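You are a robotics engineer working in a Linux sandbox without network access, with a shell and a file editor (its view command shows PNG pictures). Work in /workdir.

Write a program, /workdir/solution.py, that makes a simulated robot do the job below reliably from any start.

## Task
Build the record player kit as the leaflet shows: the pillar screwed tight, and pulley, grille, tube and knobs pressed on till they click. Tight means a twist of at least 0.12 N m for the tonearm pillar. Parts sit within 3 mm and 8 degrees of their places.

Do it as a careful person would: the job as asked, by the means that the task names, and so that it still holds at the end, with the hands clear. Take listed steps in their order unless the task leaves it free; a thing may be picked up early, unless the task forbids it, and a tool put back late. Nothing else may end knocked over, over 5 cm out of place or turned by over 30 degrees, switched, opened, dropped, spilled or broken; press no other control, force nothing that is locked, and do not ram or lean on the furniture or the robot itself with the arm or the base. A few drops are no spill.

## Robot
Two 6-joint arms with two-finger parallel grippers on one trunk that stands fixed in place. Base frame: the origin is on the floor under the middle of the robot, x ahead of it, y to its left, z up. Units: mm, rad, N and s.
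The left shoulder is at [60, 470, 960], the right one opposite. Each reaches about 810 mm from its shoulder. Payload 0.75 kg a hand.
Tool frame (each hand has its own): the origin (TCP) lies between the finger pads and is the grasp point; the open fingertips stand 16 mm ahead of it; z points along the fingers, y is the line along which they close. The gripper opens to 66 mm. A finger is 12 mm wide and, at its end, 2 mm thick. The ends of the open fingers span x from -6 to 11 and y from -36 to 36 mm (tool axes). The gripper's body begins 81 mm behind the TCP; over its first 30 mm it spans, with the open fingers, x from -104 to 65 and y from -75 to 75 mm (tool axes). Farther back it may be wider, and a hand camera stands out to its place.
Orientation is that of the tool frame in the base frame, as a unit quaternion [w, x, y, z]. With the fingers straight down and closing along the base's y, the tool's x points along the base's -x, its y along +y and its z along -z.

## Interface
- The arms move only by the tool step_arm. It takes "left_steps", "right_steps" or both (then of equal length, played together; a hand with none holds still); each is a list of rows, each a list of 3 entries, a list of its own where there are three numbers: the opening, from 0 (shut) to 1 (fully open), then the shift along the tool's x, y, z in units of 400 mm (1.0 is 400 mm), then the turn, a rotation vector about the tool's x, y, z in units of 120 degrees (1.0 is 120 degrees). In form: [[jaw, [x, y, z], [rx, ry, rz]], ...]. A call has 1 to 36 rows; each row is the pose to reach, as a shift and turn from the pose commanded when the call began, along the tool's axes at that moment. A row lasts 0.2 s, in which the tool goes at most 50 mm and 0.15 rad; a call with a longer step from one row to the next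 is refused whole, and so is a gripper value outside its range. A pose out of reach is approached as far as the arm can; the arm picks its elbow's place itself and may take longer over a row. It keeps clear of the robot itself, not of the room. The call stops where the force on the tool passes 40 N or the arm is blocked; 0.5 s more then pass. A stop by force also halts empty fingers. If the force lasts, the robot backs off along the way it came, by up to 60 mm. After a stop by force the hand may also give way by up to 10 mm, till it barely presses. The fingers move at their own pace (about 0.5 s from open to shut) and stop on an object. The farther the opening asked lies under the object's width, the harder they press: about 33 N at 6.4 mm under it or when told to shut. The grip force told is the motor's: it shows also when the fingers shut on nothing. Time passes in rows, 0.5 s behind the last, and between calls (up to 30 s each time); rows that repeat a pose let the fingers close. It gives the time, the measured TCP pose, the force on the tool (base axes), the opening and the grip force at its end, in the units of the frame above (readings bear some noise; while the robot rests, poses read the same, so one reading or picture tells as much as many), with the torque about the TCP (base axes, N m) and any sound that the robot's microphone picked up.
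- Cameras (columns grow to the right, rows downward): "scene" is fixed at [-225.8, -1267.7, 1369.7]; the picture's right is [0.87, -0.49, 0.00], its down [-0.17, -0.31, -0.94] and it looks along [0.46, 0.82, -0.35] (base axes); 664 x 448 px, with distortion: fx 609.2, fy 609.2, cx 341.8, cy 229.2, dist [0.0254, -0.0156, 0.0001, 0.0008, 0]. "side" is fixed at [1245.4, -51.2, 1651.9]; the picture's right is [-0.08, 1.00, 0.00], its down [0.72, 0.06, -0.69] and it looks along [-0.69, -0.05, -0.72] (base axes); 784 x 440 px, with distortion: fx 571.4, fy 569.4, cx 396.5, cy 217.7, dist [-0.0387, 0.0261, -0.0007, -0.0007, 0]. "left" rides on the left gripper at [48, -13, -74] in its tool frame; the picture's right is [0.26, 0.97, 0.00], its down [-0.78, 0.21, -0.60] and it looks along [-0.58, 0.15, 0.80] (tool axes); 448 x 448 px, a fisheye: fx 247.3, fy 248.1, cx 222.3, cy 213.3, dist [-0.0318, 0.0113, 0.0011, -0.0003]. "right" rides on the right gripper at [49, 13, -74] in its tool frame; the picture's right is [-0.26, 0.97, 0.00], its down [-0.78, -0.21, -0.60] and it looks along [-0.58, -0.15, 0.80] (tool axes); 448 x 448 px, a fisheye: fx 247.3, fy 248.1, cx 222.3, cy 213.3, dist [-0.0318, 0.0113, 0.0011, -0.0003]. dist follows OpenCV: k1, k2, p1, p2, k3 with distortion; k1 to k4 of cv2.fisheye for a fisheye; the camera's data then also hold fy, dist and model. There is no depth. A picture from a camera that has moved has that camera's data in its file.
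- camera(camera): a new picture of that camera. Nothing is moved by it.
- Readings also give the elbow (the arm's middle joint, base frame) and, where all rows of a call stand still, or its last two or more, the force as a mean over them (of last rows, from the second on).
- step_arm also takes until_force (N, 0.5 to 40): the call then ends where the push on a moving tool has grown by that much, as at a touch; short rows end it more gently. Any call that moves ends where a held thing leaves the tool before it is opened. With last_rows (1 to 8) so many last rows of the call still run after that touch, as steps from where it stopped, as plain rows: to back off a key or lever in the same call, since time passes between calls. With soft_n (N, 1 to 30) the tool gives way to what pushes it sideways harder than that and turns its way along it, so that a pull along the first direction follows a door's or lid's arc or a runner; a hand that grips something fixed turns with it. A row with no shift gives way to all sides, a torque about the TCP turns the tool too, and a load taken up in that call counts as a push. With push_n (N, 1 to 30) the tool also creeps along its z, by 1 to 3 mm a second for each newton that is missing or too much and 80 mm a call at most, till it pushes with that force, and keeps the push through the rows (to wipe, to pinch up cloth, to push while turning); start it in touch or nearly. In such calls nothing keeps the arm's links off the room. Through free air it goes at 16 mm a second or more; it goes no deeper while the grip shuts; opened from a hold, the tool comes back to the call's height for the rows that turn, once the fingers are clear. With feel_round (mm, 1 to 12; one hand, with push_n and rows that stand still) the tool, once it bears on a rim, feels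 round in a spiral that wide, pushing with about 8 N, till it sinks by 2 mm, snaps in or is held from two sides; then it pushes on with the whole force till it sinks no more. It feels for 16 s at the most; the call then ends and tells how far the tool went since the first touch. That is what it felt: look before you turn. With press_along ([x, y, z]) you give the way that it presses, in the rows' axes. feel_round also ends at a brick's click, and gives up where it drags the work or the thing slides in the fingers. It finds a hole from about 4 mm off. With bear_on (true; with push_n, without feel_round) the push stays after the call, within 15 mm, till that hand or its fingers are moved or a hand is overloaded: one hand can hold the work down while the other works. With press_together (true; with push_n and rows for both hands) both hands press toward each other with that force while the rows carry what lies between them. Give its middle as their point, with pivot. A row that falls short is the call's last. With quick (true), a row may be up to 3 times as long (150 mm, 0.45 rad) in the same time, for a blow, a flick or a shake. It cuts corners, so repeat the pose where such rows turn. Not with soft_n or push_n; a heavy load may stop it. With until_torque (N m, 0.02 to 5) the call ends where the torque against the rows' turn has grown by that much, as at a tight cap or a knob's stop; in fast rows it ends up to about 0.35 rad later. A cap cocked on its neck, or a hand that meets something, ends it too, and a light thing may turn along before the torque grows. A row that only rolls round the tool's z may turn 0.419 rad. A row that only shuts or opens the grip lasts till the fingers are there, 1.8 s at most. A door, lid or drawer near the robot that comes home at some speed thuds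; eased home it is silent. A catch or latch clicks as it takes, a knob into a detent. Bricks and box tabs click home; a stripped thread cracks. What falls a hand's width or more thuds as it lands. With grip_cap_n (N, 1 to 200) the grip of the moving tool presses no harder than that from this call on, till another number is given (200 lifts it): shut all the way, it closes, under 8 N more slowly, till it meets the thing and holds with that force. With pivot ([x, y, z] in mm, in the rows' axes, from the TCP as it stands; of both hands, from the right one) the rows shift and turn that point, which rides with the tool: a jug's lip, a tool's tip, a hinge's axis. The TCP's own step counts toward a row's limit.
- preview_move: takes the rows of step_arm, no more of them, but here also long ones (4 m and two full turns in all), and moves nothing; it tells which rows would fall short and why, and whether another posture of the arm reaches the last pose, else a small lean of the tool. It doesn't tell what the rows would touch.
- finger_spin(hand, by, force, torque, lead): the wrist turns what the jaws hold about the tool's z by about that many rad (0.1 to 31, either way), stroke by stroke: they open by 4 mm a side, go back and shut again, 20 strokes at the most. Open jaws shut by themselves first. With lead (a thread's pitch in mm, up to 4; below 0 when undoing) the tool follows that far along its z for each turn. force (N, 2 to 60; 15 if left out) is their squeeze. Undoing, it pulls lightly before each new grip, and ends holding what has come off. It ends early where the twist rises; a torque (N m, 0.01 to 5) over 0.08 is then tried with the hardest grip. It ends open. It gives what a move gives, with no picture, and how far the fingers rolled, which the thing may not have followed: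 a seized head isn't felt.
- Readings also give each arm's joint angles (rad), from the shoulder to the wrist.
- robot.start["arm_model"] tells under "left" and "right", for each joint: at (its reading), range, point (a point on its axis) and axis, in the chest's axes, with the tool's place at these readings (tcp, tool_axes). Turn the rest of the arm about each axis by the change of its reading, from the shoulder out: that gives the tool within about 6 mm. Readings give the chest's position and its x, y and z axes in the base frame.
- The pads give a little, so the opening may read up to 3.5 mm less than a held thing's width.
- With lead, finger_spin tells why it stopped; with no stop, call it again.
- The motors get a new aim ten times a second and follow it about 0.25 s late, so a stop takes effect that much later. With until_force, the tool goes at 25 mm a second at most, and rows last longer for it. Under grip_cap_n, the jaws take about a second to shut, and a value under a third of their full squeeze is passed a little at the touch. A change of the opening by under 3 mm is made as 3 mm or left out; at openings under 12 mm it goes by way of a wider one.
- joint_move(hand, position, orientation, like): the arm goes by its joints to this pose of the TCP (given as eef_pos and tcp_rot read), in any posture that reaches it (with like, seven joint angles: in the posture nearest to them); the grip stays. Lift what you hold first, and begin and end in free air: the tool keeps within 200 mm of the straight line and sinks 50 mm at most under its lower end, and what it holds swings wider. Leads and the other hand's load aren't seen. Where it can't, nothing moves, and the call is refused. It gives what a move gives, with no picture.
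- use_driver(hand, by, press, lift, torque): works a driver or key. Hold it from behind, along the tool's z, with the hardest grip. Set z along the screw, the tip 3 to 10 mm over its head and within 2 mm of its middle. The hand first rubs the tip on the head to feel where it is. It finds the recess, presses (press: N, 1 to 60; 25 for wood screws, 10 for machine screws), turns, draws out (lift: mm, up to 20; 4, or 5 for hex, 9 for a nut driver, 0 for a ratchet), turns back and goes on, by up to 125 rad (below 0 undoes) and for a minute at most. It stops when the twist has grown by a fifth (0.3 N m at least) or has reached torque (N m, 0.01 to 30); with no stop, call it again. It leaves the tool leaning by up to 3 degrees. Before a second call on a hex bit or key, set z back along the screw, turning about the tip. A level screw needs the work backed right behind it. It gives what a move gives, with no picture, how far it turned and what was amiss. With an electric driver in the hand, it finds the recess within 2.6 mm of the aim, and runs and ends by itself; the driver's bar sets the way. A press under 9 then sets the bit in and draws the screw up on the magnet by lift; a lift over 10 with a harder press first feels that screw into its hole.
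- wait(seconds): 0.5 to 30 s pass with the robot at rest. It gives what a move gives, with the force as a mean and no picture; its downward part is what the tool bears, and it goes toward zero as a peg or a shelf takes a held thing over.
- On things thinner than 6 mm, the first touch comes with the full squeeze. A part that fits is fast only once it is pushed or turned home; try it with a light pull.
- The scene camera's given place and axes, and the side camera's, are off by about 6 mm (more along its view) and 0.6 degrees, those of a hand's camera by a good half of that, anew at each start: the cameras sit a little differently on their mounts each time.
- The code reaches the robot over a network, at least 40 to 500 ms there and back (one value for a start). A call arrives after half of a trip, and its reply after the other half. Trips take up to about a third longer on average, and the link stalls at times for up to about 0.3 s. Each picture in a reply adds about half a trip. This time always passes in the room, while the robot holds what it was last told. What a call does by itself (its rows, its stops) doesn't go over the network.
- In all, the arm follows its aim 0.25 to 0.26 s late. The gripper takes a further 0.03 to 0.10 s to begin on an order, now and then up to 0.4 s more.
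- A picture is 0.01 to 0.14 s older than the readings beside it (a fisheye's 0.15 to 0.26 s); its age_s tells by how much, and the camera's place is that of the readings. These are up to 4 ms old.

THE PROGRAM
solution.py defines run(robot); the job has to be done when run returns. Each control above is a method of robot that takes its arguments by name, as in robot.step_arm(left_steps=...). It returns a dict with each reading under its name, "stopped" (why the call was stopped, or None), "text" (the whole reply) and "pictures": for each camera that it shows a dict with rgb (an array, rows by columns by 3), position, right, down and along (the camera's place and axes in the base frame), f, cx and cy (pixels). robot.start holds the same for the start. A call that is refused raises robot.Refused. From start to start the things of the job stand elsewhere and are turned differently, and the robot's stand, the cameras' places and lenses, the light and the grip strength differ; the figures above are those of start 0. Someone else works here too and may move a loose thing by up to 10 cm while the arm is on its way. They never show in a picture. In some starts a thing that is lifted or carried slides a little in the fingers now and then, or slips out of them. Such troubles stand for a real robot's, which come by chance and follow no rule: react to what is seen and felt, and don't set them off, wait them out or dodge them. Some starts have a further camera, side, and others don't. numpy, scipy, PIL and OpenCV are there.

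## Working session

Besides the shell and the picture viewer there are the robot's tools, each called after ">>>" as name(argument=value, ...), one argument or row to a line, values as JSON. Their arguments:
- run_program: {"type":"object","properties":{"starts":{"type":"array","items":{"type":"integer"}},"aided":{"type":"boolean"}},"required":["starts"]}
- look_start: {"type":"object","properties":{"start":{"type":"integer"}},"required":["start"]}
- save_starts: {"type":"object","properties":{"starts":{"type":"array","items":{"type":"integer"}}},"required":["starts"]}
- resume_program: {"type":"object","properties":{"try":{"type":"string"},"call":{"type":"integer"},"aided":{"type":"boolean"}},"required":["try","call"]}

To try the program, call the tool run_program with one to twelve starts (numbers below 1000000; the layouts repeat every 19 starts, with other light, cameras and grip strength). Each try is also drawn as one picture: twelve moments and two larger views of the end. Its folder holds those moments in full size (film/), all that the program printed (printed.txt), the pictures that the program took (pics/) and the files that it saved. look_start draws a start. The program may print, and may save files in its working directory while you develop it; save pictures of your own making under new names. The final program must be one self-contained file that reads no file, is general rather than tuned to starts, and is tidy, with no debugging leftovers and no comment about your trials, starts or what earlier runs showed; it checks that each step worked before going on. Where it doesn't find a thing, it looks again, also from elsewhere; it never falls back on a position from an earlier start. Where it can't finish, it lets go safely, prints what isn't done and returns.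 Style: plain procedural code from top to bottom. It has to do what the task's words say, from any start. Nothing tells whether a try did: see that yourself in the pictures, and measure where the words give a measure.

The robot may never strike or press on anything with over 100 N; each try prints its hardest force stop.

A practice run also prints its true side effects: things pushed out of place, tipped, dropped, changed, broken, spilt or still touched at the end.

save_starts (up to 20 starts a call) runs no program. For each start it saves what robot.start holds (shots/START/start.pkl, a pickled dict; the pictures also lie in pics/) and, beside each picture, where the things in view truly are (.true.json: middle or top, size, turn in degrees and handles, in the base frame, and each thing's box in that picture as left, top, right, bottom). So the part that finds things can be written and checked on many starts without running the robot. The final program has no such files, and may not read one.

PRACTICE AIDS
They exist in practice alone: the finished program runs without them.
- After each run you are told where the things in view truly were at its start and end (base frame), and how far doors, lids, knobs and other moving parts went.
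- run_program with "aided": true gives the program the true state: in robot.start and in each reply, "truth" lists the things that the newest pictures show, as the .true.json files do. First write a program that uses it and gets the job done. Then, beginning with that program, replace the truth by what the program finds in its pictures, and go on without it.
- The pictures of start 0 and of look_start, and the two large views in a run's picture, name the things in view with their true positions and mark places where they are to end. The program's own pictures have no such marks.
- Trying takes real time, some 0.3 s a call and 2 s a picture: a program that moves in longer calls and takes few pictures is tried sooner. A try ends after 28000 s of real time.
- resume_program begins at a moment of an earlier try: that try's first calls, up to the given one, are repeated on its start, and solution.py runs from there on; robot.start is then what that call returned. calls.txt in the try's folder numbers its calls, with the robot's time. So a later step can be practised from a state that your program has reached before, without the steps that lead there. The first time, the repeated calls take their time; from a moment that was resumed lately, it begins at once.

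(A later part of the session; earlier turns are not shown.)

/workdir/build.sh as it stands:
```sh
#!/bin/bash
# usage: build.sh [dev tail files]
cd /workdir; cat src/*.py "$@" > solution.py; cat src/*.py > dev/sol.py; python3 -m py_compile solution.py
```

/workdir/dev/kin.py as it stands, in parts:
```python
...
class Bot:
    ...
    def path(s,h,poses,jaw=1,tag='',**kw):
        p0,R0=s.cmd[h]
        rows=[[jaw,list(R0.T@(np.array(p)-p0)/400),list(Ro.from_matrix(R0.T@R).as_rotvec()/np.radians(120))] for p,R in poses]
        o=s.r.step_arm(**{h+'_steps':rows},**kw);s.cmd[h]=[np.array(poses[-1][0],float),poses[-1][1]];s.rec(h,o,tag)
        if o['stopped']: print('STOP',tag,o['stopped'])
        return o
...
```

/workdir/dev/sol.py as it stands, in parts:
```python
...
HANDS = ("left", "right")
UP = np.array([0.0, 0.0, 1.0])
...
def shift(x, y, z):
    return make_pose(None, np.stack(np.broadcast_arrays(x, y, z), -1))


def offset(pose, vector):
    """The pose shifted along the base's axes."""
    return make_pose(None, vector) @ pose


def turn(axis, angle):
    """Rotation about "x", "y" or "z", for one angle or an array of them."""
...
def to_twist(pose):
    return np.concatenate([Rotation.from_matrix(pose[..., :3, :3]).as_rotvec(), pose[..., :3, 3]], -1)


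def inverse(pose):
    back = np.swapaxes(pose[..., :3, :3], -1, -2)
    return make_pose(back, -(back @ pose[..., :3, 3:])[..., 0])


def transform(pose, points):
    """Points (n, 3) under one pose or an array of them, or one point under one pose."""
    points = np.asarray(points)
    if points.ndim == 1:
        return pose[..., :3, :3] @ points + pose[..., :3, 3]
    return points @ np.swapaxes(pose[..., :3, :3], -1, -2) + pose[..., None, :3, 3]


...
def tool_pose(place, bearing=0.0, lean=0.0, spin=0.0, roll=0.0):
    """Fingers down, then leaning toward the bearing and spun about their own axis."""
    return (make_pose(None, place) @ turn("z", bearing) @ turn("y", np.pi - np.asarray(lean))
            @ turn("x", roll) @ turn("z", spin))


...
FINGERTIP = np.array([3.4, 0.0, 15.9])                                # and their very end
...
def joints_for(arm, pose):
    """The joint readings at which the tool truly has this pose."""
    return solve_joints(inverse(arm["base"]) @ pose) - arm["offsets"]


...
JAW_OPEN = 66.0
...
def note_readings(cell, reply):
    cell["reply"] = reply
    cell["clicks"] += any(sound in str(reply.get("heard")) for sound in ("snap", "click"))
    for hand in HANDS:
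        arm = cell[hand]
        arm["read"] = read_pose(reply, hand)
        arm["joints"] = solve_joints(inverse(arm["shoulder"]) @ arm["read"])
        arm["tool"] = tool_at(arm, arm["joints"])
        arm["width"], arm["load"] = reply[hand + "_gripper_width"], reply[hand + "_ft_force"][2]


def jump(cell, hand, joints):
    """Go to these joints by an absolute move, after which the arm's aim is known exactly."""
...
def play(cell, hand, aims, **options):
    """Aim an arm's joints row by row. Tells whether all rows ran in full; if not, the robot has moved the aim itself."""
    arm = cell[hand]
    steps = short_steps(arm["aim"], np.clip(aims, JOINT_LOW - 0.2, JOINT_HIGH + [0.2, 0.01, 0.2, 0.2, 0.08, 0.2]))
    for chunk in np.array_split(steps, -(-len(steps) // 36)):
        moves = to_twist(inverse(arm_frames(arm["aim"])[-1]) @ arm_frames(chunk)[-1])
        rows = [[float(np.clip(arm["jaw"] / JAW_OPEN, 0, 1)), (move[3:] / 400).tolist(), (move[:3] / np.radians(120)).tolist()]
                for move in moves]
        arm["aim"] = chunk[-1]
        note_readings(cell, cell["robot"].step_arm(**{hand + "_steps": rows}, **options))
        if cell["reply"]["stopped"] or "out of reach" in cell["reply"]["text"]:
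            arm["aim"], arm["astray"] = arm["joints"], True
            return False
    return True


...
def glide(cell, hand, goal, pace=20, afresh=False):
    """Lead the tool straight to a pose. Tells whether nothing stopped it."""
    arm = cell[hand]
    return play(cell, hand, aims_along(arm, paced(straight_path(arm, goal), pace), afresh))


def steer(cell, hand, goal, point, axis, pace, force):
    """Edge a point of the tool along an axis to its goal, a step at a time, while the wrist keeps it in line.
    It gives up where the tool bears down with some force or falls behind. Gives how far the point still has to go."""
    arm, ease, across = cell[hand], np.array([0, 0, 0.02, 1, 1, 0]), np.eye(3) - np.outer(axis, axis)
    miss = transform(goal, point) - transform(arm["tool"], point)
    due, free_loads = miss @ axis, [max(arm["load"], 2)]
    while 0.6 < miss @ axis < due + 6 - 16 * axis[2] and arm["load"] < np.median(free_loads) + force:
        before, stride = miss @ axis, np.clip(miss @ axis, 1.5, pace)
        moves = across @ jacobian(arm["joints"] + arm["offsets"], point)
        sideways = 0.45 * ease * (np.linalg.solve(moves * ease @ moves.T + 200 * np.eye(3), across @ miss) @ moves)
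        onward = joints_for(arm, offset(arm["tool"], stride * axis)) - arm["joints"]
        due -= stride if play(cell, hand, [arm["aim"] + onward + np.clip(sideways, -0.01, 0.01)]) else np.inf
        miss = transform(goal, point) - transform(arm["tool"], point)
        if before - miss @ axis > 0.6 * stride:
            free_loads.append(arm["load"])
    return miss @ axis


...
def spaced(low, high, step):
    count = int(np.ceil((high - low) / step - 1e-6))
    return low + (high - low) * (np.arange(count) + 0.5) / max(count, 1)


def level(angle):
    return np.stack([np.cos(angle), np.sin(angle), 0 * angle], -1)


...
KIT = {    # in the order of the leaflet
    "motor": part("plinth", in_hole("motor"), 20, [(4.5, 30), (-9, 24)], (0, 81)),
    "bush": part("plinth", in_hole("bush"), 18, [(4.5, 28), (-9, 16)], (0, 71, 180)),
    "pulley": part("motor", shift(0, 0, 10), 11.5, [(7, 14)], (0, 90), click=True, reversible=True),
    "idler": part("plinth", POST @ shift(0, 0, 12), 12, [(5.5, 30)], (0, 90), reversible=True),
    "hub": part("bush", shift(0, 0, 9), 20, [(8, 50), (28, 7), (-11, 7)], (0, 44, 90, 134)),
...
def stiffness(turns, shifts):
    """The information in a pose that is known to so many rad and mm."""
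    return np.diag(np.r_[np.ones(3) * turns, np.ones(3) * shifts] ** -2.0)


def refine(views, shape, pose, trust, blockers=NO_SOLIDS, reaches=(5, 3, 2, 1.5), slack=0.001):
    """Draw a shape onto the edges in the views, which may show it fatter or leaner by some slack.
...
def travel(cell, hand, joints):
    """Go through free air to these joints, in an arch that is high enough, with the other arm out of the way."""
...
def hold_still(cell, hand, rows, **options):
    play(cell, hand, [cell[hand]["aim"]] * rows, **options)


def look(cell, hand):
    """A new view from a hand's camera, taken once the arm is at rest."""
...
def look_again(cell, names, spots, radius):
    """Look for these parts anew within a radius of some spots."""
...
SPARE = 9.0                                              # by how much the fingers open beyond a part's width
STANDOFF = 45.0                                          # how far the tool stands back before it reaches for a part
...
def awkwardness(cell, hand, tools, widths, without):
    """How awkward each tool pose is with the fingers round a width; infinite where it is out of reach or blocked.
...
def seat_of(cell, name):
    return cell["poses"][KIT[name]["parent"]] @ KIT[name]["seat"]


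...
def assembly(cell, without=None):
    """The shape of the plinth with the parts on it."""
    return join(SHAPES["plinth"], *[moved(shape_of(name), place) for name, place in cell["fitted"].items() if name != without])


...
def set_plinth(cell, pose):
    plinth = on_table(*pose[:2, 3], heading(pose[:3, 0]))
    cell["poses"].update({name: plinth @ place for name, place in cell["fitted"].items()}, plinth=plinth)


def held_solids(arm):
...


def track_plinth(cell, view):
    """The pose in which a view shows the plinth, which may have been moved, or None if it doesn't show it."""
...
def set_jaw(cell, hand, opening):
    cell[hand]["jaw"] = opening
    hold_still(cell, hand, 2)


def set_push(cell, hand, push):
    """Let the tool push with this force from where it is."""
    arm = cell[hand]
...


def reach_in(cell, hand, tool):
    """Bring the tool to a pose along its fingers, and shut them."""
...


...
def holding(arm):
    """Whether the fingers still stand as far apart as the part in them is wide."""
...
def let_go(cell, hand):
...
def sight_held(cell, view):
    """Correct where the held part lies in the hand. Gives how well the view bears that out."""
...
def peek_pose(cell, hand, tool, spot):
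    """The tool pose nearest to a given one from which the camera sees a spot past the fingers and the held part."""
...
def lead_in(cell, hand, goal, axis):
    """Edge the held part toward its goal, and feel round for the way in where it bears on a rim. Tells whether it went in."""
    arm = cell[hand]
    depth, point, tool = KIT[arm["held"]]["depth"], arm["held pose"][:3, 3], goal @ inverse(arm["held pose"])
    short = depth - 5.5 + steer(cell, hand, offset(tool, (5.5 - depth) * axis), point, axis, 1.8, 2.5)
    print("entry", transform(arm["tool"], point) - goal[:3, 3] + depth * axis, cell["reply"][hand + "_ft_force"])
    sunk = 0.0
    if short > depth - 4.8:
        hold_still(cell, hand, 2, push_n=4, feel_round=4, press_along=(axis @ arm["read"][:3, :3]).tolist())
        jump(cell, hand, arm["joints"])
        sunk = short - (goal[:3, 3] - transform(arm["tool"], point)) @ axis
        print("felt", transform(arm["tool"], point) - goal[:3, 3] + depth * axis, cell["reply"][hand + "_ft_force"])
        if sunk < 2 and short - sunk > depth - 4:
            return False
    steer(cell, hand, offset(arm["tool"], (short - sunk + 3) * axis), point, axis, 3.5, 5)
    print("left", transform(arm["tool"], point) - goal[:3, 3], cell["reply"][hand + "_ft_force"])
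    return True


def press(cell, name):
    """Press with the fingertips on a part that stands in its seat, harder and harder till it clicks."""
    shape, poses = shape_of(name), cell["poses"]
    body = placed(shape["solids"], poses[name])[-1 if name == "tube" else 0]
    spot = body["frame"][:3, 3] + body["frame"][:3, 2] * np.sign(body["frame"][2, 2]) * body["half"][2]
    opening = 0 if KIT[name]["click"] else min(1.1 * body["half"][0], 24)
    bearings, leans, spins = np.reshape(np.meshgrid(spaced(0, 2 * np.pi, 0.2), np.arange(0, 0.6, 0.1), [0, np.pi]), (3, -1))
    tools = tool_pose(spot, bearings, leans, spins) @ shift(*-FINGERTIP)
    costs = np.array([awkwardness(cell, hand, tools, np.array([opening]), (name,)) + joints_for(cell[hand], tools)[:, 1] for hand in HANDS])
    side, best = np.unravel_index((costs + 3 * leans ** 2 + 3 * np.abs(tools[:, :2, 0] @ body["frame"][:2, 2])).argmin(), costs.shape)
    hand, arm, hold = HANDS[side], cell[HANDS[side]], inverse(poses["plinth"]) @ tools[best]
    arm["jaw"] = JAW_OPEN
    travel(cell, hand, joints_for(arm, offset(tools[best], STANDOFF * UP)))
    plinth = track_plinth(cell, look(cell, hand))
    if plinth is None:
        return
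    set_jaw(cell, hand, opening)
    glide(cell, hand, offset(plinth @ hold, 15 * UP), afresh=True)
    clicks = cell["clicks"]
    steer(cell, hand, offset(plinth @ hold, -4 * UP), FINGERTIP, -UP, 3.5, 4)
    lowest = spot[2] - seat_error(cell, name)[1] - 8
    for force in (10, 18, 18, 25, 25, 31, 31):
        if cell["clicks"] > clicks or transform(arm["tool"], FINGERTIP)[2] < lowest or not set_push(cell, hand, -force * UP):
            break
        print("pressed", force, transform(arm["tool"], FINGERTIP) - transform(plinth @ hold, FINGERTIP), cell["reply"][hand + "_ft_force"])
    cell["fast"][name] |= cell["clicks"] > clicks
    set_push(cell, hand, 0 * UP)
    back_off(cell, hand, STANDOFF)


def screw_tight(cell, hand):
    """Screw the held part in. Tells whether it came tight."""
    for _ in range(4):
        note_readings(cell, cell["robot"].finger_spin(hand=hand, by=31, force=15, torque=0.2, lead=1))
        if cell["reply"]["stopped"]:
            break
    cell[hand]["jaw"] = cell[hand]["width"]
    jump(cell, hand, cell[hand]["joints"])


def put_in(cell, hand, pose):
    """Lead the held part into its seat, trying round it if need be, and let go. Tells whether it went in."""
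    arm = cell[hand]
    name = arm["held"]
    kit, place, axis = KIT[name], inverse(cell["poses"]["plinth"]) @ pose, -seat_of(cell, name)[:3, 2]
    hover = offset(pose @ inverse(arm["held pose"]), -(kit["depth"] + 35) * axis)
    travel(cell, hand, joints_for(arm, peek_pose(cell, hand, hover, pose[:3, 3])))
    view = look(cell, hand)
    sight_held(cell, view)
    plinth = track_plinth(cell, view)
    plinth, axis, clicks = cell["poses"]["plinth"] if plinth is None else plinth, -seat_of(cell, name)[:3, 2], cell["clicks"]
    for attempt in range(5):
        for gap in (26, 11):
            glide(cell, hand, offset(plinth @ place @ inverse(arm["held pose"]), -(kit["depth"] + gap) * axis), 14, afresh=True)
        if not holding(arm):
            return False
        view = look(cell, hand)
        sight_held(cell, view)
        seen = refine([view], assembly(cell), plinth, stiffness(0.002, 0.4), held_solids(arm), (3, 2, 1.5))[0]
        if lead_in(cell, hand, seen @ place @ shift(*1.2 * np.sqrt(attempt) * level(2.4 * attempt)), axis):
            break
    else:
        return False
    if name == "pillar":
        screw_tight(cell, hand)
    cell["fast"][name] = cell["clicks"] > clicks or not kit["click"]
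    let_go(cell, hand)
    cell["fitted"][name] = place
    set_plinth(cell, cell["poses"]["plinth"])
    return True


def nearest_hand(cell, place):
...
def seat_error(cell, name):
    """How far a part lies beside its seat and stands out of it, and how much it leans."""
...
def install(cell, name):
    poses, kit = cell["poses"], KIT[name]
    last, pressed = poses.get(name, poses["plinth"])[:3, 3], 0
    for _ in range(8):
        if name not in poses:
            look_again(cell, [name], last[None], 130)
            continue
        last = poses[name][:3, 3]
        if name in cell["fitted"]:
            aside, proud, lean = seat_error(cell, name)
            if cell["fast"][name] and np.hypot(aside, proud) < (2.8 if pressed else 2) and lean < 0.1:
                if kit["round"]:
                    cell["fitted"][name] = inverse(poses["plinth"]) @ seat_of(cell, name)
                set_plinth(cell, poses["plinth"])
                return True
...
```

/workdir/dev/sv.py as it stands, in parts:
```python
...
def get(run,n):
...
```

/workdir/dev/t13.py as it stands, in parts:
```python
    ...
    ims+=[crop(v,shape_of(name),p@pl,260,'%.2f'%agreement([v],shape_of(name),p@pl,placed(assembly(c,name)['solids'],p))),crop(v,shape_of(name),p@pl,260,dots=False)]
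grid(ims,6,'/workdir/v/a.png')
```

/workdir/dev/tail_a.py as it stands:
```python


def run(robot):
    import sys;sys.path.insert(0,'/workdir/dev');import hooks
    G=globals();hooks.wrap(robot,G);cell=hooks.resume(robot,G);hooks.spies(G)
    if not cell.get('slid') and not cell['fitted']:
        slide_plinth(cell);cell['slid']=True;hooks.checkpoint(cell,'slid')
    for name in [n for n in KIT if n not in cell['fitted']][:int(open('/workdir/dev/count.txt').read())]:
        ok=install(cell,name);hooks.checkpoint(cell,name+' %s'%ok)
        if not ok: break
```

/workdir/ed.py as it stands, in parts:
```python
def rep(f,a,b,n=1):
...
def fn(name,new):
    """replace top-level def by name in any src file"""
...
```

>>> resume_program(
  try="021_start0",
  call=427,
  aided=true,
)

```text
start 0: the program ran to its end; ended at 915 s after 236 calls; force stops 0; side effects: none; picture: runs/022_start0/film.png
truly, at the start (base frame, mm): player plinth middle [550.0, 70.0, 772.0], turned -90.0 degrees; brass bearing bush middle [514.0, 237.0, 752.0], turned -27.0 degrees; small motor middle [444.0, 231.0, 755.0], turned -3.0 degrees; rubber idler wheel middle [511.0, -314.0, 751.0], turned -91.0 degrees; drive hub middle [447.0, 339.0, 770.0], turned 48.0 degrees; turntable platter middle [600.0, 380.0, 765.0], turned 0.0 degrees; singles adapter middle [440.0, -333.0, 751.0], turned -90.0 degrees; forked arm rest middle [590.0, -210.0, 782.0], turned -90.0 degrees; tonearm middle [547.0, -145.0, 764.0], turned -90.0 degrees; counterweight middle [519.0, -92.0, 749.0], turned -11.0 degrees; pickup cartridge middle [569.0, -262.0, 758.0], turned -180.0 degrees; small speaker middle [724.0, -314.0, 755.0], turned 152.0 degrees; motor pulley middle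 [623.0, -220.0, 753.0], turned 31.0 degrees; tonearm pillar middle [690.0, -222.0, 757.0], turned 114.0 degrees; speaker grille middle [590.0, -333.0, 753.0], turned -90.0 degrees; amplifier tube middle [681.0, -156.0, 756.0], turned 51.0 degrees
truly, at the end (base frame, mm): player plinth middle [294.0, 37.0, 772.0], turned -91.0 degrees; brass bearing bush middle [294.0, 92.0, 777.0], turned -165.0 degrees; small motor middle [259.0, 142.0, 781.0], turned -72.0 degrees; rubber idler wheel middle [277.0, 129.0, 798.0], turned 79.0 degrees; drive hub middle [294.0, 92.0, 800.0], turned -81.0 degrees; turntable platter middle [293.0, 92.0, 812.0], turned 28.0 degrees; singles adapter middle [293.0, 92.0, 822.0], turned -78.0 degrees; forked arm rest middle [265.0, -18.0, 802.0], turned -91.0 degrees; tonearm middle [547.0, -145.0, 764.0], turned -90.0 degrees; counterweight middle [518.0, -94.0, 749.0], turned -10.0 degrees; pickup cartridge middle [569.0, -262.0, 758.0], turned -180.0 degrees; small speaker middle [724.0, -314.0, 755.0], turned 152.0 degrees; motor pulley middle [259.0, 142.0, 798.0], turned 9.0 degrees; tonearm pillar middle [355.0, -19.0, 807.0], turned -115.0 degrees; speaker grille middle [590.0, -333.0, 753.0], turned -90.0 degrees; amplifier tube middle [681.0, -156.0, 757.0], turned 51.0 degrees
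kl 427 0.4
  #427 plan_pick platter left w43 pitch 8 cost 1.6+0.1
  #439 reach_in miss [-0.5  1.4  0.1] width 43.9
  #443 held 0.67 moved [ 0.1  0.8 -0. ] w 43.9 tilt 1/1
  #443 track_plinth NONE
  #447 held 0.67 moved [-0.  0.  0.] w 43.9 tilt 1/1
entry [ 0.2 -0.7 -5.4] [0.5, -0.3, -2.4]
left [ 0.1 -1.   1.5] [-1.2, 2.7, 5.0]
  #471 inspect 3 views 0.57 at [-55.2  -0.   30.4] err [0.2 0.4 0.3] TRUE [-55.  -1.  32.] tilt 0
== platter True: call 470, clock 633, cpu 3, real 49
  #471 plan_pick adapter right w38 pitch 8 cost 0.4+0.0
  #482 reach_in miss [ 0.5 -0.3 -0.1] width 36.4
  #486 held 0.41 moved [-0.3 -0.4  0.1] w 36.4 tilt 1/1
  #490 held 0.46 moved [-0.3 -0.2  0.4] w 36.4 tilt 0/1
entry [-0.2 -0.5 -6.3] [1.8, 5.6, -1.0]
left [ 0.1  0.7 -0.7] [1.8, 5.5, 10.8]
  #521 inspect 3 views 0.58 at [-55.2   0.1  40.8] err [ 0.1 -0.   1.4] TRUE [-55.  -2.  42.] tilt 0
== adapter True: call 520, clock 693, cpu 4, real 121
  #521 plan_pick rest right w14 pitch 0 cost 0.0+0.0
  #532 reach_in miss [0.4 1.1 2.8] width 12.9
  #536 held 0.32 moved [-0.1 -0.9 -1.1] w 12.9 tilt 0/1
  #540 held 0.36 moved [-0.   0.  -0.1] w 12.8 tilt 0/1
entry [ 0.1  0.6 -6. ] [1.1, 0.8, 2.3]
left [ 0.2  0.8 -2.3] [-0.2, -1.5, 8.2]
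  #567 inspect 3 views 0.57 at [ 54.9 -28.   20.3] err [ 0.1 -0.7  0.2] TRUE [ 55.5 -28.   22. ] tilt 0
== rest True: call 566, clock 747, cpu 5, real 179
  #567 plan_pick pillar right w23 pitch 120 cost 0.7+4.6
  #578 reach_in miss [0.3 0.  0.3] width 21.1
  #582 held 0.19 moved [-0.3  0.5  0. ] w 21.1 tilt 90/87
  #590 plan_pick pillar right w23 pitch 52 cost 0.7+0.8
  #600 reach_in miss [-0.5  0.9  1.2] width 21.1
  #605 held 0.12 moved [ 0.2 -0.1  0.1] w 21.1 tilt 1/2
  #609 held 0.12 moved [-0.  -0.3  0. ] w 21.1 tilt 0/1
entry [ 0.5 -0.5 -6.1] [-2.4, -2.7, 2.6]
left [0.9 0.3 1.9] [-6.8, -8.2, 7.6]
  #622 fingers rolled: 0.087 | strokes: 2 | stopped: the twist at the wrist rose to the torque asked for
  #634 inspect 3 views 0.15 at [55.2 62.4 25.2] err [0.5 2.  0.8] TRUE [54.9 62.  27. ] tilt 0
pressed 10 [0.3 0.  0.4] [-0.3, -0.6, 8.1]
pressed 18 [ 0.4 -0.   0.3] [-0.2, -1.2, 13.4]
pressed 18 [ 0.4 -0.   0.3] [-1.3, -0.6, 13.5]
pressed 25 [ 0.3 -0.1  0.3] [1.9, 2.0, 20.5]
pressed 25 [ 0.3 -0.1  0.3] [-1.1, -0.7, 19.1]
pressed 31 [ 0.3 -0.1  0.3] [3.7, 5.9, 22.4]
pressed 31 [ 0.3 -0.1  0.3] [4.2, 5.7, 22.3]
  #663 inspect 3 views 0.11 at [55.4 62.3 25.8] err [0.5 2.6 0.5] TRUE [54.9 62.  27. ] tilt 0
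== pillar True: call 662, clock 914, cpu 11, real 378
```

```bash
cd /workdir && cat > /tmp/e5.py <<'EOF'
import sys;sys.path.insert(0,'/workdir')
from ed import *
fn('screw_tight','''
def approach(cell, hand, tool):
    """Go to a place above a tool pose on the plinth and look. Gives that pose as this hand must take it, or None."""
    arm, hold = cell[hand], inverse(cell["poses"]["plinth"]) @ tool
    arm["jaw"] = JAW_OPEN
    travel(cell, hand, joints_for(arm, offset(tool, STANDOFF * UP)))
    plinth = track_plinth(cell, look(cell, hand))
    return None if plinth is None else plinth @ hold


def screw_tight(cell, name):
    """Take a part that stands in its threaded hole from straight above, and turn it till it is tight."""
    grip, width = KIT[name]["grips"][0]
    tools = tool_pose((seat_of(cell, name) @ grip)[:3, 3], spaced(0, 2 * np.pi, 0.2))
    costs = np.array([awkwardness(cell, hand, tools, np.array([width]), (name,)) + joints_for(cell[hand], tools)[:, 1] for hand in HANDS])
    side, best = np.unravel_index(costs.argmin(), costs.shape)
    hand, arm = HANDS[side], cell[HANDS[side]]
    tool = approach(cell, hand, tools[best])
    if tool is None:
        return
    arm["jaw"] = width + SPARE
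    reach_in(cell, hand, tool)
    for _ in range(4):
        note_readings(cell, cell["robot"].finger_spin(hand=hand, by=31, force=15, torque=0.2, lead=1))
        print(to_twist(inverse(tool) @ arm["tool"]) * [57, 57, 57, 1, 1, 1], arm["width"], cell["reply"][hand + "_torque"], cell["reply"]["clock"])
        if cell["reply"]["stopped"]:
            break
    cell["fast"][name] = "torque asked" in str(cell["reply"]["stopped"])
    jump(cell, hand, arm["joints"])
    let_go(cell, hand)
''')
rep('70','''    hand, arm, hold = HANDS[side], cell[HANDS[side]], inverse(poses["plinth"]) @ tools[best]
    arm["jaw"] = JAW_OPEN
    travel(cell, hand, joints_for(arm, offset(tools[best], STANDOFF * UP)))
    plinth = track_plinth(cell, look(cell, hand))
    if plinth is None:
        return
    set_jaw(cell, hand, opening)
    glide(cell, hand, offset(plinth @ hold, 15 * UP), afresh=True)
    clicks = cell["clicks"]
    steer(cell, hand, offset(plinth @ hold, -4 * UP), FINGERTIP, -UP, 3.5, 4)
    lowest = spot[2] - seat_error(cell, name)[1] - 8
    for force in (10, 18, 18, 25, 25, 31, 31):
        if cell["clicks"] > clicks or transform(arm["tool"], FINGERTIP)[2] < lowest or not set_push(cell, hand, -force * UP):
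            break
        print("pressed", force, transform(arm["tool"], FINGERTIP) - transform(plinth @ hold, FINGERTIP), cell["reply"][hand + "_ft_force"])
''','''    hand, arm = HANDS[side], cell[HANDS[side]]
    tool = approach(cell, hand, tools[best])
    if tool is None:
        return
    set_jaw(cell, hand, opening)
    clicks, lowest = cell["clicks"], spot[2] - seat_error(cell, name)[1] - 8
    glide(cell, hand, offset(tool, 15 * UP), afresh=True)
    steer(cell, hand, offset(tool, -4 * UP), FINGERTIP, -UP, 3.5, 4)
    for force in range(12, 56, 4):
        if cell["clicks"] > clicks or arm["load"] > 31 or transform(arm["tool"], FINGERTIP)[2] < lowest or not set_push(cell, hand, -force * UP):
            break
    print("pressed", force, transform(arm["tool"], FINGERTIP) - transform(tool, FINGERTIP), cell["reply"][hand + "_ft_force"])
''')
rep('70','''    if name == "pillar":
        screw_tight(cell, hand)
    cell["fast"][name] = cell["clicks"] > clicks or not kit["click"]''','''    cell["fast"][name] = cell["clicks"] > clicks if kit["click"] else name != "pillar"''')
rep('70','''                press(cell, name)
''','''                (screw_tight if name == "pillar" else press)(cell, name)
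''')
rep('/workdir/dev/tail_a.py',"    for name in [n for n in KIT if n not in cell['fitted']]","    exec(open('/workdir/dev/pre.py').read())\n    for name in [n for n in KIT if n not in cell['fitted'] or not cell['fast'][n]]")
EOF
python3 /tmp/e5.py && ./build.sh dev/tail_a.py && echo 4 > dev/count.txt; echo "cell['fast']['pillar']=False" > dev/pre.py; cd dev; OMP_NUM_THREADS=1 python3 t13.py 022_0 pillar 657 660 663
```

```text
plinth 0.43 colour 0.81 [ 0.5 -0.8 -2.4 -0.2  0.2  0.8] [0.4 0.5 0.5]
plinth 0.32 colour 0.75 [-2.   1.2 -0.1  0.2  0.5  1.2] [0.4 0.4 0.4]
plinth 0.40 colour 0.81 [ 1.9  1.8 -2.   0.1  1.   0.8] [0.4 0.5 0.4]
(3, np.float64(0.11245777337781993))
[55.3 62.3 25.8] [0.5 2.6 0.5]
```

View /workdir/v/a.png

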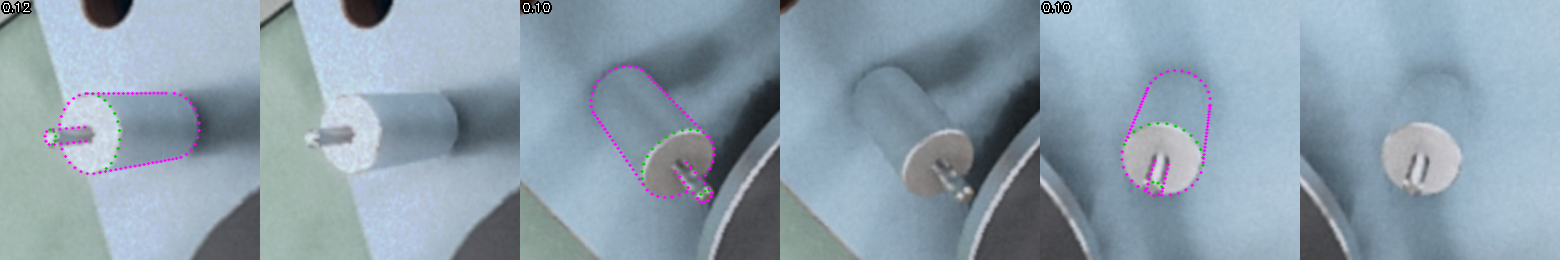

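>>> resume_program(
  try="022_start0",
  call=662,
  aided=true,
)

```text
start 0: the program ran to its end; ended at 1438 s after 220 calls; force stops 0; side effects: none; picture: runs/023_start0/film.png
truly, at the start (base frame, mm): player plinth middle [550.0, 70.0, 772.0], turned -90.0 degrees; brass bearing bush middle [514.0, 237.0, 752.0], turned -27.0 degrees; small motor middle [444.0, 231.0, 755.0], turned -3.0 degrees; rubber idler wheel middle [511.0, -314.0, 751.0], turned -91.0 degrees; drive hub middle [447.0, 339.0, 770.0], turned 48.0 degrees; turntable platter middle [600.0, 380.0, 765.0], turned 0.0 degrees; singles adapter middle [440.0, -333.0, 751.0], turned -90.0 degrees; forked arm rest middle [590.0, -210.0, 782.0], turned -90.0 degrees; tonearm middle [547.0, -145.0, 764.0], turned -90.0 degrees; counterweight middle [519.0, -92.0, 749.0], turned -11.0 degrees; pickup cartridge middle [569.0, -262.0, 758.0], turned -180.0 degrees; small speaker middle [724.0, -314.0, 755.0], turned 152.0 degrees; motor pulley middle [623.0, -220.0, 753.0], turned 31.0 degrees; tonearm pillar middle [690.0, -222.0, 757.0], turned 114.0 degrees; speaker grille middle [590.0, -333.0, 753.0], turned -90.0 degrees; amplifier tube middle [681.0, -156.0, 756.0], turned 51.0 degrees
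truly, at the end (base frame, mm): player plinth middle [303.0, 57.0, 772.0], turned -90.0 degrees; small motor middle [268.0, 161.0, 781.0], turned -72.0 degrees; rubber idler wheel middle [286.0, 149.0, 798.0], turned 79.0 degrees; drive hub middle [303.0, 112.0, 800.0], turned -80.0 degrees; turntable platter middle [303.0, 113.0, 812.0], turned 26.0 degrees; singles adapter middle [303.0, 113.0, 822.0], turned -81.0 degrees; forked arm rest middle [275.0, 2.0, 802.0], turned -92.0 degrees; tonearm middle [311.0, 2.0, 832.0], turned -91.0 degrees; counterweight middle [471.0, -24.0, 752.0], turned 90.0 degrees; pickup cartridge middle [554.0, -260.0, 754.0], turned -162.0 degrees; small speaker middle [725.0, -314.0, 755.0], turned 151.0 degrees; motor pulley middle [268.0, 161.0, 798.0], turned 8.0 degrees; tonearm pillar middle [365.0, 1.0, 805.0], turned 133.0 degrees; speaker grille middle [595.0, -325.0, 753.0], turned -85.0 degrees; amplifier tube middle [713.0, -108.0, 751.0], turned -175.0 degrees; ribbed knob middle [379.0, -132.0, 749.0], turned -87.0 degrees
.7  2.8] width 21.1
  #674 fingers rolled: 4.206 | strokes: 6 | stopped: the arm has no room for the strokes
[  0.5   1.5 160.1   2.6  -1.9   6.6] 22.1 [0.07, -0.13, 0.06] 948.2
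  #687 inspect 3 views 0.13 at [55.2 62.2 25.6] err [0.3 2.3 0.3] TRUE [54.9 63.  26. ] tilt 0
  #698 reach_in miss [-0.8 -0.6  0.6] width 21.1
  #699 fingers rolled: 5.323 | strokes: 9
[  1.4   1.1 148.6   2.8  -0.7   1. ] 54.1 [0.02, -0.1, 0.03] 1047.6
  #700 fingers rolled: 2.461 | strokes: 4
[ -0.5   1.5 139.5   0.3   1.3   8.5] 65.7 [-0.04, 0.03, 0.1] 1131.2
  #701 fingers rolled: 0.785 | strokes: 3 | stopped: the twist at the wrist rose to the torque asked for
[-0.9  2.4 67.8  1.6 -3.  17.1] 66.0 [-0.1, 0.02, -0.04] 1205.4
  #713 inspect 3 views 0.11 at [55.1 62.1 24.3] err [0.2 1.  1. ] TRUE [54.9 62.  25. ] tilt 0
== pillar True: call 712, clock 1221, cpu 3, real 640
  #713 plan_pick tonearm right w22 pitch 15 cost 0.7+0.2
  #724 reach_in miss [-1.5  0.3 -0.4] width 20.8
  #728 held 0.33 moved [-0.1  1.3  0.2] w 20.8 tilt 0/0
  #732 held 0.34 moved [-0.2 -0.1  0.3] w 20.8 tilt 1/0
entry [ 0.3  0.2 -5.4] [0.5, 0.6, 2.4]
left [0.8 0.7 0.1] [0.5, 0.2, 7.0]
  #757 inspect 3 views 0.46 at [55.1  9.1 51.2] err [0.2 0.2 0.9] TRUE [54.9  9.  52. ] tilt 1
== tonearm True: call 756, clock 1272, cpu 6, real 703
  #757 plan_pick counterweight right w24 pitch 38 cost 0.5+0.9
  #768 reach_in miss [-0.5  0.2  0.8] width 22.8
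  #772 held 0.29 moved [-0.2  0.   0.3] w 22.8 tilt 90/97
  #776 held 0.19 moved [-0.3  0.   0. ] w 22.8 tilt 90/96
entry [20.  -6.8  0.3] [4.3, -4.3, -3.9]
  #781 the right went: [-9.6, 2.2, 1.3] | row 2 (right hand): SANK
felt [ 9.8 -4.3  1.3] [0.9, -1.1, 0.0]
left [34.9 -5.2  1.4] [4.0, 4.4, -0.5]
  #795 inspect NOT SEEN (3, np.float64(0.0092364801678443)) TRUE [ 81. 168. -28.] tilt 84
  #812 look_again [('counterweight', True)]
  #812 plan_pick counterweight right w24 pitch 83 cost 3.1+0.1
  #823 reach_in miss [-0.6 -1.2  1.5] width 8.4
  #824 pick_up FAILED
  #835 look_again [('counterweight', True)]
  #835 plan_pick counterweight right w24 pitch 38 cost 0.7+0.9
  #848 reach_in miss [2.8 2.1 1.4] width 32.2
  #849 row 4 (right hand): the held thing left the tool
  #849 pick_up FAILED
  #861 look_again [('counterweight', True)]
  #861 plan_pick counterweight right w24 pitch 90 cost 2.4+0.0
  #870 reach_in miss [-0.8 -0.5 -9.1] width 8.7
  #871 pick_up FAILED
  #882 look_again [('counterweight', True)]
== counterweight False: call 881, clock 1437, cpu 19, real 942
```

```bash
cd /workdir && grep -E "^#(77[0-9]|78[0-6]) " runs/023_start0/trace.txt | sed 's/  */ /g; s/\[ /[/g' | cut -c1-160; cd dev;  OMP_NUM_THREADS=1 python3 sv.py 023_0 760 772 776 776r 815 839 864 732; python3 - <<'EOF'
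from sv import *
for n in (666,687,713,728,757,772,776,795):
    v,c,T=get('023_0',n);print(n,v['joints'],[(t['name'][:8],t['centre'],t['yaw']) for t in T.values() if 'plinth' in t['name'] or 'counter' in t['name']])
EOF
```

```text
#770 r n30 daim [350.6 -204.6 488.2 -520.1 143.6 -2415.8] dq [344.8 -236.7 486.7 -521.5 145.1 -2419.5] lead [3.1 13.7 4.6 -0.3 -1.7 0.4] F [-0.2, 0.8, 1.5] w 22
#771 r n1 daim [0. 0. 0. 0. 0. 0.] dq [0. 0. 0. 0. 0. 0.] lead [3.1 13.7 4.6 -0.3 -1.7 0.4] F [0.4, 0.3, 1.5] w 22.8
#773 r n9 daim [-60.5 189.4 -414.3 124.6 32.9 -255.4] dq [-47.1 189.4 -381.8 121.9 46.7 -291.2] lead [-10.3 17.4 -26.2 3.2 -14.2 36.4] F [-13.7, -23.3, 8.1] w 2
#774 r n3 daim [36.2 -41.5 50.9 -6.7 9.2 40.3] dq [-0.3 -9.8 20. -3.1 2.9 47.7] lead [26.2 -14.6 4.5 -0.5 -8. 28.8] F [3.8, 1.6, -3.1] w 22.8
#775 r n1 daim [0. 0. 0. 0. 0. 0.] dq [0.2 0.1 -0.2 0.6 1. 1.5] lead [26. -14.7 4.7 -1.1 -9. 27.3] F [3.6, 0.4, -2.2] w 22.8
#777 r n1 daim [3.4 -1.9 3.1 -10.1 -8.2 3.6] dq [0.1 -2.9 6.9 -8.1 -7.6 11.5] lead [29.3 -13.7 0.9 -3.1 -9.7 19.4] F [3.3, -1.2, -3.4] w 22.8
#778 r n1 daim [3.4 -1.9 3.1 -10.1 -8.2 3.6] dq [1.6 -3.1 8.9 -22.2 -13.3 11.8] lead [31.1 -12.5 -5. 9. -4.6 11.2] F [4.6, 2.7, -3.7] w 22.8
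#779 r n1 daim [3.4 -1.9 3.3 -8.3 -8.1 3.5] dq [0.4 -0.2 0.3 -0.4 -0.6 3.3] lead [34.2 -14.2 -2. 1. -12.2 11.5] F [3.7, -3.1, -3.1] w 22.8
#780 r n1 daim [3.4 -1.9 3.3 -8.2 -8.1 3.5] dq [0.1 -0.9 -0.2 -2.5 -1.3 -4.6] lead [37.5 -15.1 1.6 -4.6 -19. 19.6] F [4.3, -4.3, -3.9] w 22.8
#781 r n2 daim [-22.1 18.4 36.6 11.9 0.9 -8.8] dq [15.4 -19.9 27.7 2.2 -15.4 10.8] lead [0. 23. 10.4 4.9 -2.7 -0. ] F [0.5, -1.6, -0.5] w 22.8
#783 r n1 daim [6.8 -3.4 7.1 -0. 3.8 6.7] dq [0.4 -0.4 0.4 0.1 0.3 0.1] lead [6.4 -3.8 9.5 -6.1 -0.6 11.8] F [2.3, 2.3, -1.9] w 22.8
#784 r n1 daim [6.8 -3.4 7.1 0.3 3.7 6.7] dq [1.7 -0.1 2.3 -1.8 3.6 9.1] lead [11.5 -7.1 14.3 -4.1 -0.6 9.4] F [4.0, 4.4, -0.5] w 22.8
#785 r n2 daim [0. 0. 0. 0. 0. 0.] dq [-2.2 0.5 -0.6 -0.6 3.3 -1. ] lead [13.6 -7.6 14.9 -3.4 -3.9 10.4] F [0.0, -1.7, 0.3] w 32.7
#786 r n5 daim [75.3 -102.3 76.2 47. 63.9 -6.8] dq [81.9 -101.2 84.1 43.2 55.7 4.9] lead [7.1 -9.9 7.1 0.6 4.2 -1.3] F [2.5, 5.5, -3.4] w 32.9
666 [1.  0.8 1.1 0.  1.3 0.1] [('player p', [294.0, 37.0, 772.0], -91.0), ('counterw', [518.0, -94.0, 749.0], -10.0)]
687 [ 0.8  0.5  1.6  0.5  0.7 -1.2] [('player p', [293.0, 37.0, 772.0], -91.0), ('counterw', [518.0, -94.0, 749.0], -10.0)]
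713 [ 0.8  0.9  0.8  0.6  1.7 -2.7] [('player p', [293.0, 36.0, 772.0], -91.0), ('counterw', [518.0, -94.0, 749.0], -10.0)]
728 [ 1.1  0.5  1.4 -0.2  1.1  1.2] [('player p', [293.0, 36.0, 772.0], -91.0), ('counterw', [518.0, -94.0, 749.0], -10.0)]
757 [0.7 0.7 1.1 0.8 1.4 0.7] [('player p', [293.0, 36.0, 772.0], -91.0), ('counterw', [518.0, -94.0, 749.0], -10.0)]
772 [ 1.2  0.6  1.8 -1.3  0.9 -1. ] [('player p', [293.0, 36.0, 772.0], -91.0), ('counterw', [379.0, -84.0, 831.0], 89.0)]
776 [ 1.1  0.7  1.5 -1.2  0.9 -1.2] [('player p', [303.0, 57.0, 772.0], -90.0), ('counterw', [428.0, -31.0, 831.0], 81.0)]
795 [ 0.7  0.4  1.7  0.9  0.6 -2.2] [('player p', [303.0, 57.0, 772.0], -90.0), ('counterw', [471.0, -24.0, 752.0], 90.0)]
```

View /workdir/v/a.png

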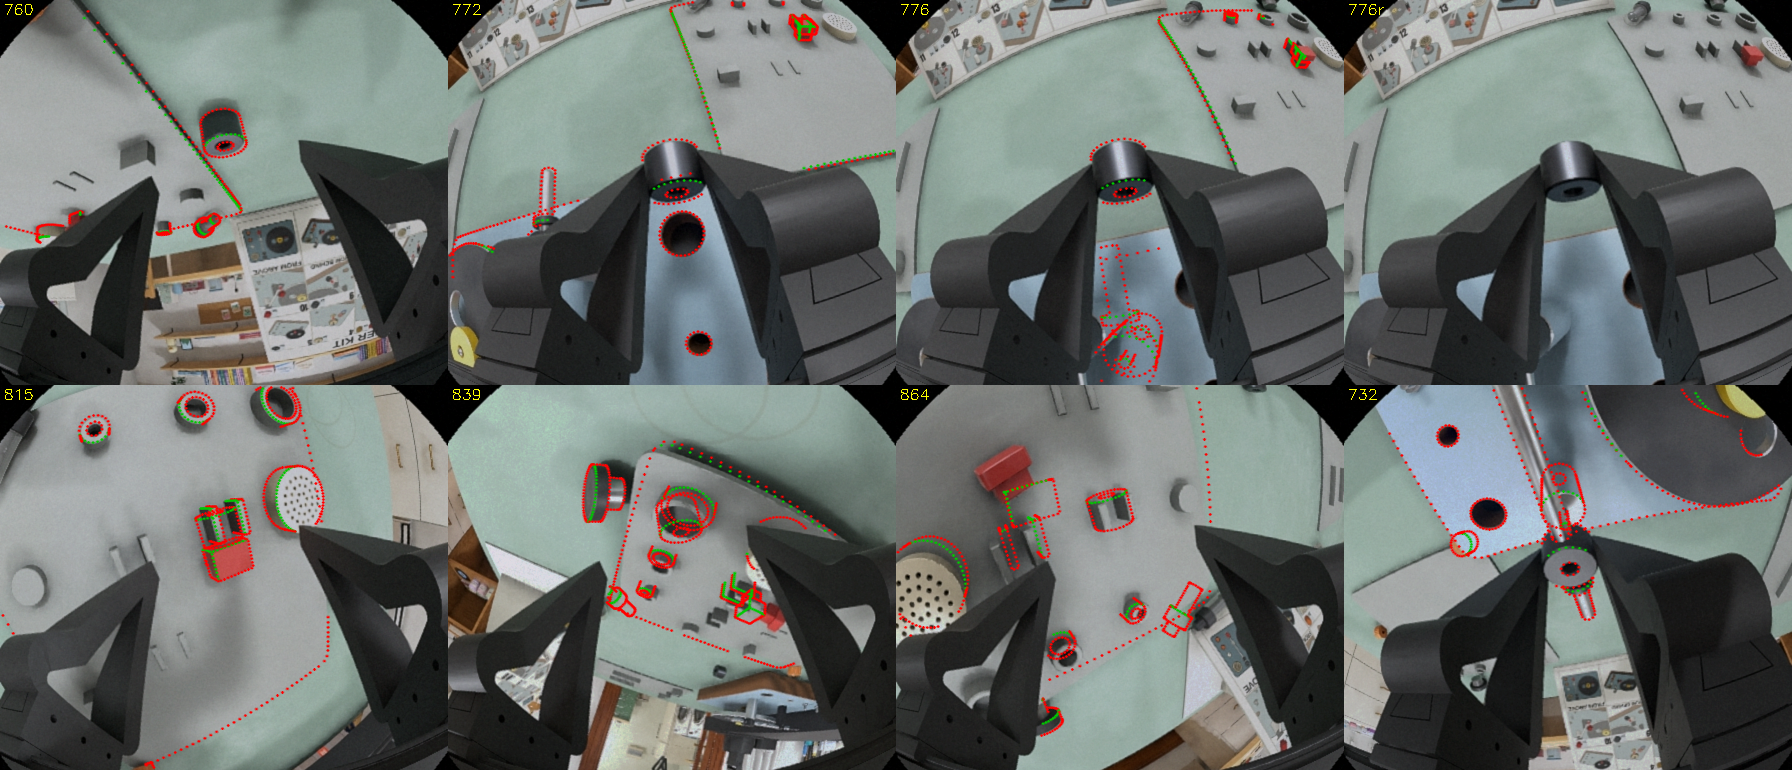

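```bash
cd /workdir && cat > /tmp/e6.py <<'EOF'
import sys;sys.path.insert(0,'/workdir')
from ed import *
fn('screw_tight','''
def screw_tight(cell, name):
    """Take a part that stands in its threaded hole from straight above, and turn it stroke by stroke till it is tight.
    It is run down in a light grip, which slips before the thread can strip."""
    grip, width = KIT[name]["grips"][0]
    tool = tool_pose((seat_of(cell, name) @ grip)[:3, 3])
    hand = nearest_hand(cell, tool[:3, 3])
    arm, roll = cell[hand], np.eye(6)[5]
    tool = tool @ turn("z", -2.6 - joints_for(arm, tool)[5])
    for _ in range(4):
        tool = approach(cell, hand, tool)
        if tool is None:
            return
        arm["jaw"] = width + SPARE
        hold_still(cell, hand, 1, grip_cap_n=12)
        reach_in(cell, hand, tool)
        log = []
        while arm["joints"][5] < 2.4 and arm["twist"] < 0.12:
            play(cell, hand, [arm["aim"] + 0.28 * roll])
            log.append(arm["twist"])
        print(log, to_twist(inverse(tool) @ arm["tool"]) * [57, 57, 57, 1, 1, 1])
        hold_still(cell, hand, 1, grip_cap_n=200)
        log = []
        while arm["joints"][5] < 2.75 and 0.09 < arm["twist"] < 0.26:
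            play(cell, hand, [arm["aim"] + 0.015 * roll])
            log.append((round(float(arm["joints"][5]), 3), arm["twist"]))
        print(log)
        cell["fast"][name] = arm["twist"] >= 0.26
        let_go(cell, hand)
        if cell["fast"][name]:
            return
''')
rep('10','''        arm["width"], arm["load"] = reply[hand + "_gripper_width"], reply[hand + "_ft_force"][2]''','''        arm["width"] = reply[hand + "_gripper_width"]
        arm["load"], arm["twist"] = reply[hand + "_ft_force"][2], reply[hand + "_torque"][2]''')
rep('70','if sunk < 2 and short - sunk > depth - 4:','if short - sunk > depth - (4 if sunk < 2 else 1.5):')
rep('70','''    steer(cell, hand, offset(arm["tool"], (short - sunk + 3) * axis), point, axis, 3.5, 5)
''','''    short = steer(cell, hand, offset(arm["tool"], (short - sunk + 3) * axis), point, axis, 3.5, 5) - 3
''')
rep('70','''    print("left", transform(arm["tool"], point) - goal[:3, 3], cell["reply"][hand + "_ft_force"])
    return True''','''    print("left", transform(arm["tool"], point) - goal[:3, 3], cell["reply"][hand + "_ft_force"])
    return axis[2] < -0.5 or short < 6''')
rep('10','due + 6 - 16 * axis[2]','due + 12 - 10 * axis[2]')
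fn('put_in','''
def put_in(cell, hand, pose):
    """Lead the held part into its seat, trying round it if need be, and let go. Tells whether it went in."""
    arm, poses = cell[hand], cell["poses"]
    name, plinth, clicks = arm["held"], poses["plinth"], cell["clicks"]
    kit, place, outward = KIT[name], inverse(plinth) @ pose, (inverse(plinth) @ seat_of(cell, name))[:3, 2]
    hover = plinth @ offset(place, (kit["depth"] + 30) * outward) @ inverse(arm["held pose"])
    travel(cell, hand, joints_for(arm, peek_pose(cell, hand, hover, pose[:3, 3])))
    for attempt in range(-1, 5):
        for gap in (26, 11) if attempt >= 0 else ():
            tool = plinth @ offset(place, (kit["depth"] + gap) * outward) @ inverse(arm["held pose"])
            if attempt == 0 and gap == 26:
                travel(cell, hand, joints_for(arm, tool))
            else:
                glide(cell, hand, tool, 14, afresh=True)
        if not holding(arm):
            return False
        view = look(cell, hand)
        sight_held(cell, view)
        seen = track_plinth(cell, view) if attempt < 0 else refine([view], assembly(cell), plinth, stiffness(0.002, 0.6), held_solids(arm))[0]
        plinth = plinth if seen is None else seen
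        if attempt >= 0 and lead_in(cell, hand, plinth @ place @ shift(*1.2 * np.sqrt(attempt) * level(2.4 * attempt)), -plinth[:3, :3] @ outward):
            break
    else:
        return False
    cell["fast"][name] = cell["clicks"] > clicks if kit["click"] else name != "pillar"
    let_go(cell, hand)
    cell["fitted"][name] = place
    set_plinth(cell, plinth)
    return True
''')
rep('70','''            look_again(cell, [name], last[None], 130)
            continue''','''            return False
            look_again(cell, [name], last[None], 130)
            continue''')
EOF
python3 /tmp/e6.py && ./build.sh dev/tail_a.py && echo 9 > dev/count.txt
```

```text
(no output)
```

>>> resume_program(
  try="022_start0",
  call=662,
  aided=true,
)

```text
start 0: the program ran to its end; ended at 1122 s after 178 calls; force stops 0; side effects: none; picture: runs/024_start0/film.png
truly, at the start (base frame, mm): player plinth middle [550.0, 70.0, 772.0], turned -90.0 degrees; brass bearing bush middle [514.0, 237.0, 752.0], turned -27.0 degrees; small motor middle [444.0, 231.0, 755.0], turned -3.0 degrees; rubber idler wheel middle [511.0, -314.0, 751.0], turned -91.0 degrees; drive hub middle [447.0, 339.0, 770.0], turned 48.0 degrees; turntable platter middle [600.0, 380.0, 765.0], turned 0.0 degrees; singles adapter middle [440.0, -333.0, 751.0], turned -90.0 degrees; forked arm rest middle [590.0, -210.0, 782.0], turned -90.0 degrees; tonearm middle [547.0, -145.0, 764.0], turned -90.0 degrees; counterweight middle [519.0, -92.0, 749.0], turned -11.0 degrees; pickup cartridge middle [569.0, -262.0, 758.0], turned -180.0 degrees; small speaker middle [724.0, -314.0, 755.0], turned 152.0 degrees; motor pulley middle [623.0, -220.0, 753.0], turned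 31.0 degrees; tonearm pillar middle [690.0, -222.0, 757.0], turned 114.0 degrees; speaker grille middle [590.0, -333.0, 753.0], turned -90.0 degrees; amplifier tube middle [681.0, -156.0, 756.0], turned 51.0 degrees
truly, at the end (base frame, mm): player plinth middle [293.0, 37.0, 772.0], turned -91.0 degrees; drive hub middle [294.0, 92.0, 800.0], turned -78.0 degrees; turntable platter middle [293.0, 92.0, 812.0], turned 27.0 degrees; singles adapter middle [294.0, 92.0, 822.0], turned -167.0 degrees; forked arm rest middle [265.0, -18.0, 802.0], turned -91.0 degrees; tonearm middle [547.0, -145.0, 764.0], turned -90.0 degrees; counterweight middle [518.0, -94.0, 749.0], turned -10.0 degrees; pickup cartridge middle [569.0, -262.0, 758.0], turned -180.0 degrees; small speaker middle [724.0, -314.0, 755.0], turned 152.0 degrees; tonearm pillar middle [355.0, -19.0, 805.0], turned -10.0 degrees; speaker grille middle [590.0, -333.0, 753.0], turned -90.0 degrees; amplifier tube middle [681.0, -156.0, 757.0], turned 51.0 degrees; ribbed knob middle [396.0, -125.0, 753.0], turned -22.0 degrees; ribbed knob middle [491.0, -380.0, 752.0], turned -5.0 degrees; parts board middle [550.0, -240.0, 751.0], turned -90.0 degrees; parts board middle [550.0, 380.0, 753.0], turned -90.0 degrees
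resume /workdir/runs/022_start0/ck662.pkl 662 0.4
  #674 reach_in miss [-2.3  0.5  3.9] width 21.8
[0.13] [-0.2 -0.4 15.3 -2.1 -0.   4. ]
[]
  #690 reach_in miss [-0.4  0.7  2.1] width 22.2
[0.11, 0.1, 0.08, 0.06, 0.08, 0.07, 0.06, 0.07, 0.1, 0.05, 0.07, 0.06, 0.03, 0.06, 0.08, 0.07, 0.08, 0.12] [ -0.2  -0.4 -71.1  -0.    1.3   2.7]
[]
  #723 reach_in miss [-1.4 -0.   2.9] width 21.8
[0.06, 0.14] [ 0.  -0.4 31.7 -1.2 -0.7  2.9]
[]
  #740 reach_in miss [-1.   0.5  1.7] width 21.8
[0.07, 0.11, 0.12] [-0.3 -0.1 47.4 -0.8 -0.6  1.9]
[(-1.739, 0.09)]
  #756 inspect 3 views 0.13 at [55.3 62.3 24.9] err [0.4 1.7 0.4] TRUE [54.9 63.  26. ] tilt 0
  #768 reach_in miss [-1.9  0.4  3.7] width 22.1
[0.07, 0.11, 0.13] [-0.  -0.3 47.4 -1.4 -1.2  3.7]
[]
  #786 reach_in miss [-0.1  0.3  3.9] width 22.1
[0.09, 0.03, 0.14] [-0.2 -0.2 47.2 -0.1  0.2  4.1]
[]
  #804 reach_in miss [0.1 0.1 1.7] width 21.8
[0.06, 0.07, 0.07, 0.07, 0.08, 0.09, 0.06, 0.12] [ -0.3   0.3 127.3  -0.2   0.2   2. ]
[]
  #827 reach_in miss [-0.6 -0.   3.1] width 21.8
[0.12] [ 0.  -0.2 15.6 -0.6 -0.2  3.2]
[]
  #840 inspect 3 views 0.11 at [54.9 62.2 24.3] err [0.2 1.  0.7] TRUE [54.9 63.  25. ] tilt 0
== pillar False: call 839, clock 1121, cpu 6, real 416
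```

```bash
cd /workdir && cat > /tmp/e7.py <<'EOF'
import sys;sys.path.insert(0,'/workdir')
from ed import *
rep('70','arm["twist"] < 0.12:','arm["twist"] < 0.19:')
rep('70','''            log.append(arm["twist"])''','''            log.append((arm["twist"], int(1000 * (arm["aim"] - arm["joints"])[5])))''')
rep('70','0.09 < arm["twist"] < 0.26:','0.09 < arm["twist"] < 0.36:')
rep('70','arm["twist"] >= 0.26','arm["twist"] >= 0.36')
rep('70','0.015 * roll','0.03 * roll')
EOF
python3 /tmp/e7.py && ./build.sh dev/tail_a.py && echo 9 > dev/count.txt
```

```text
(no output)
```

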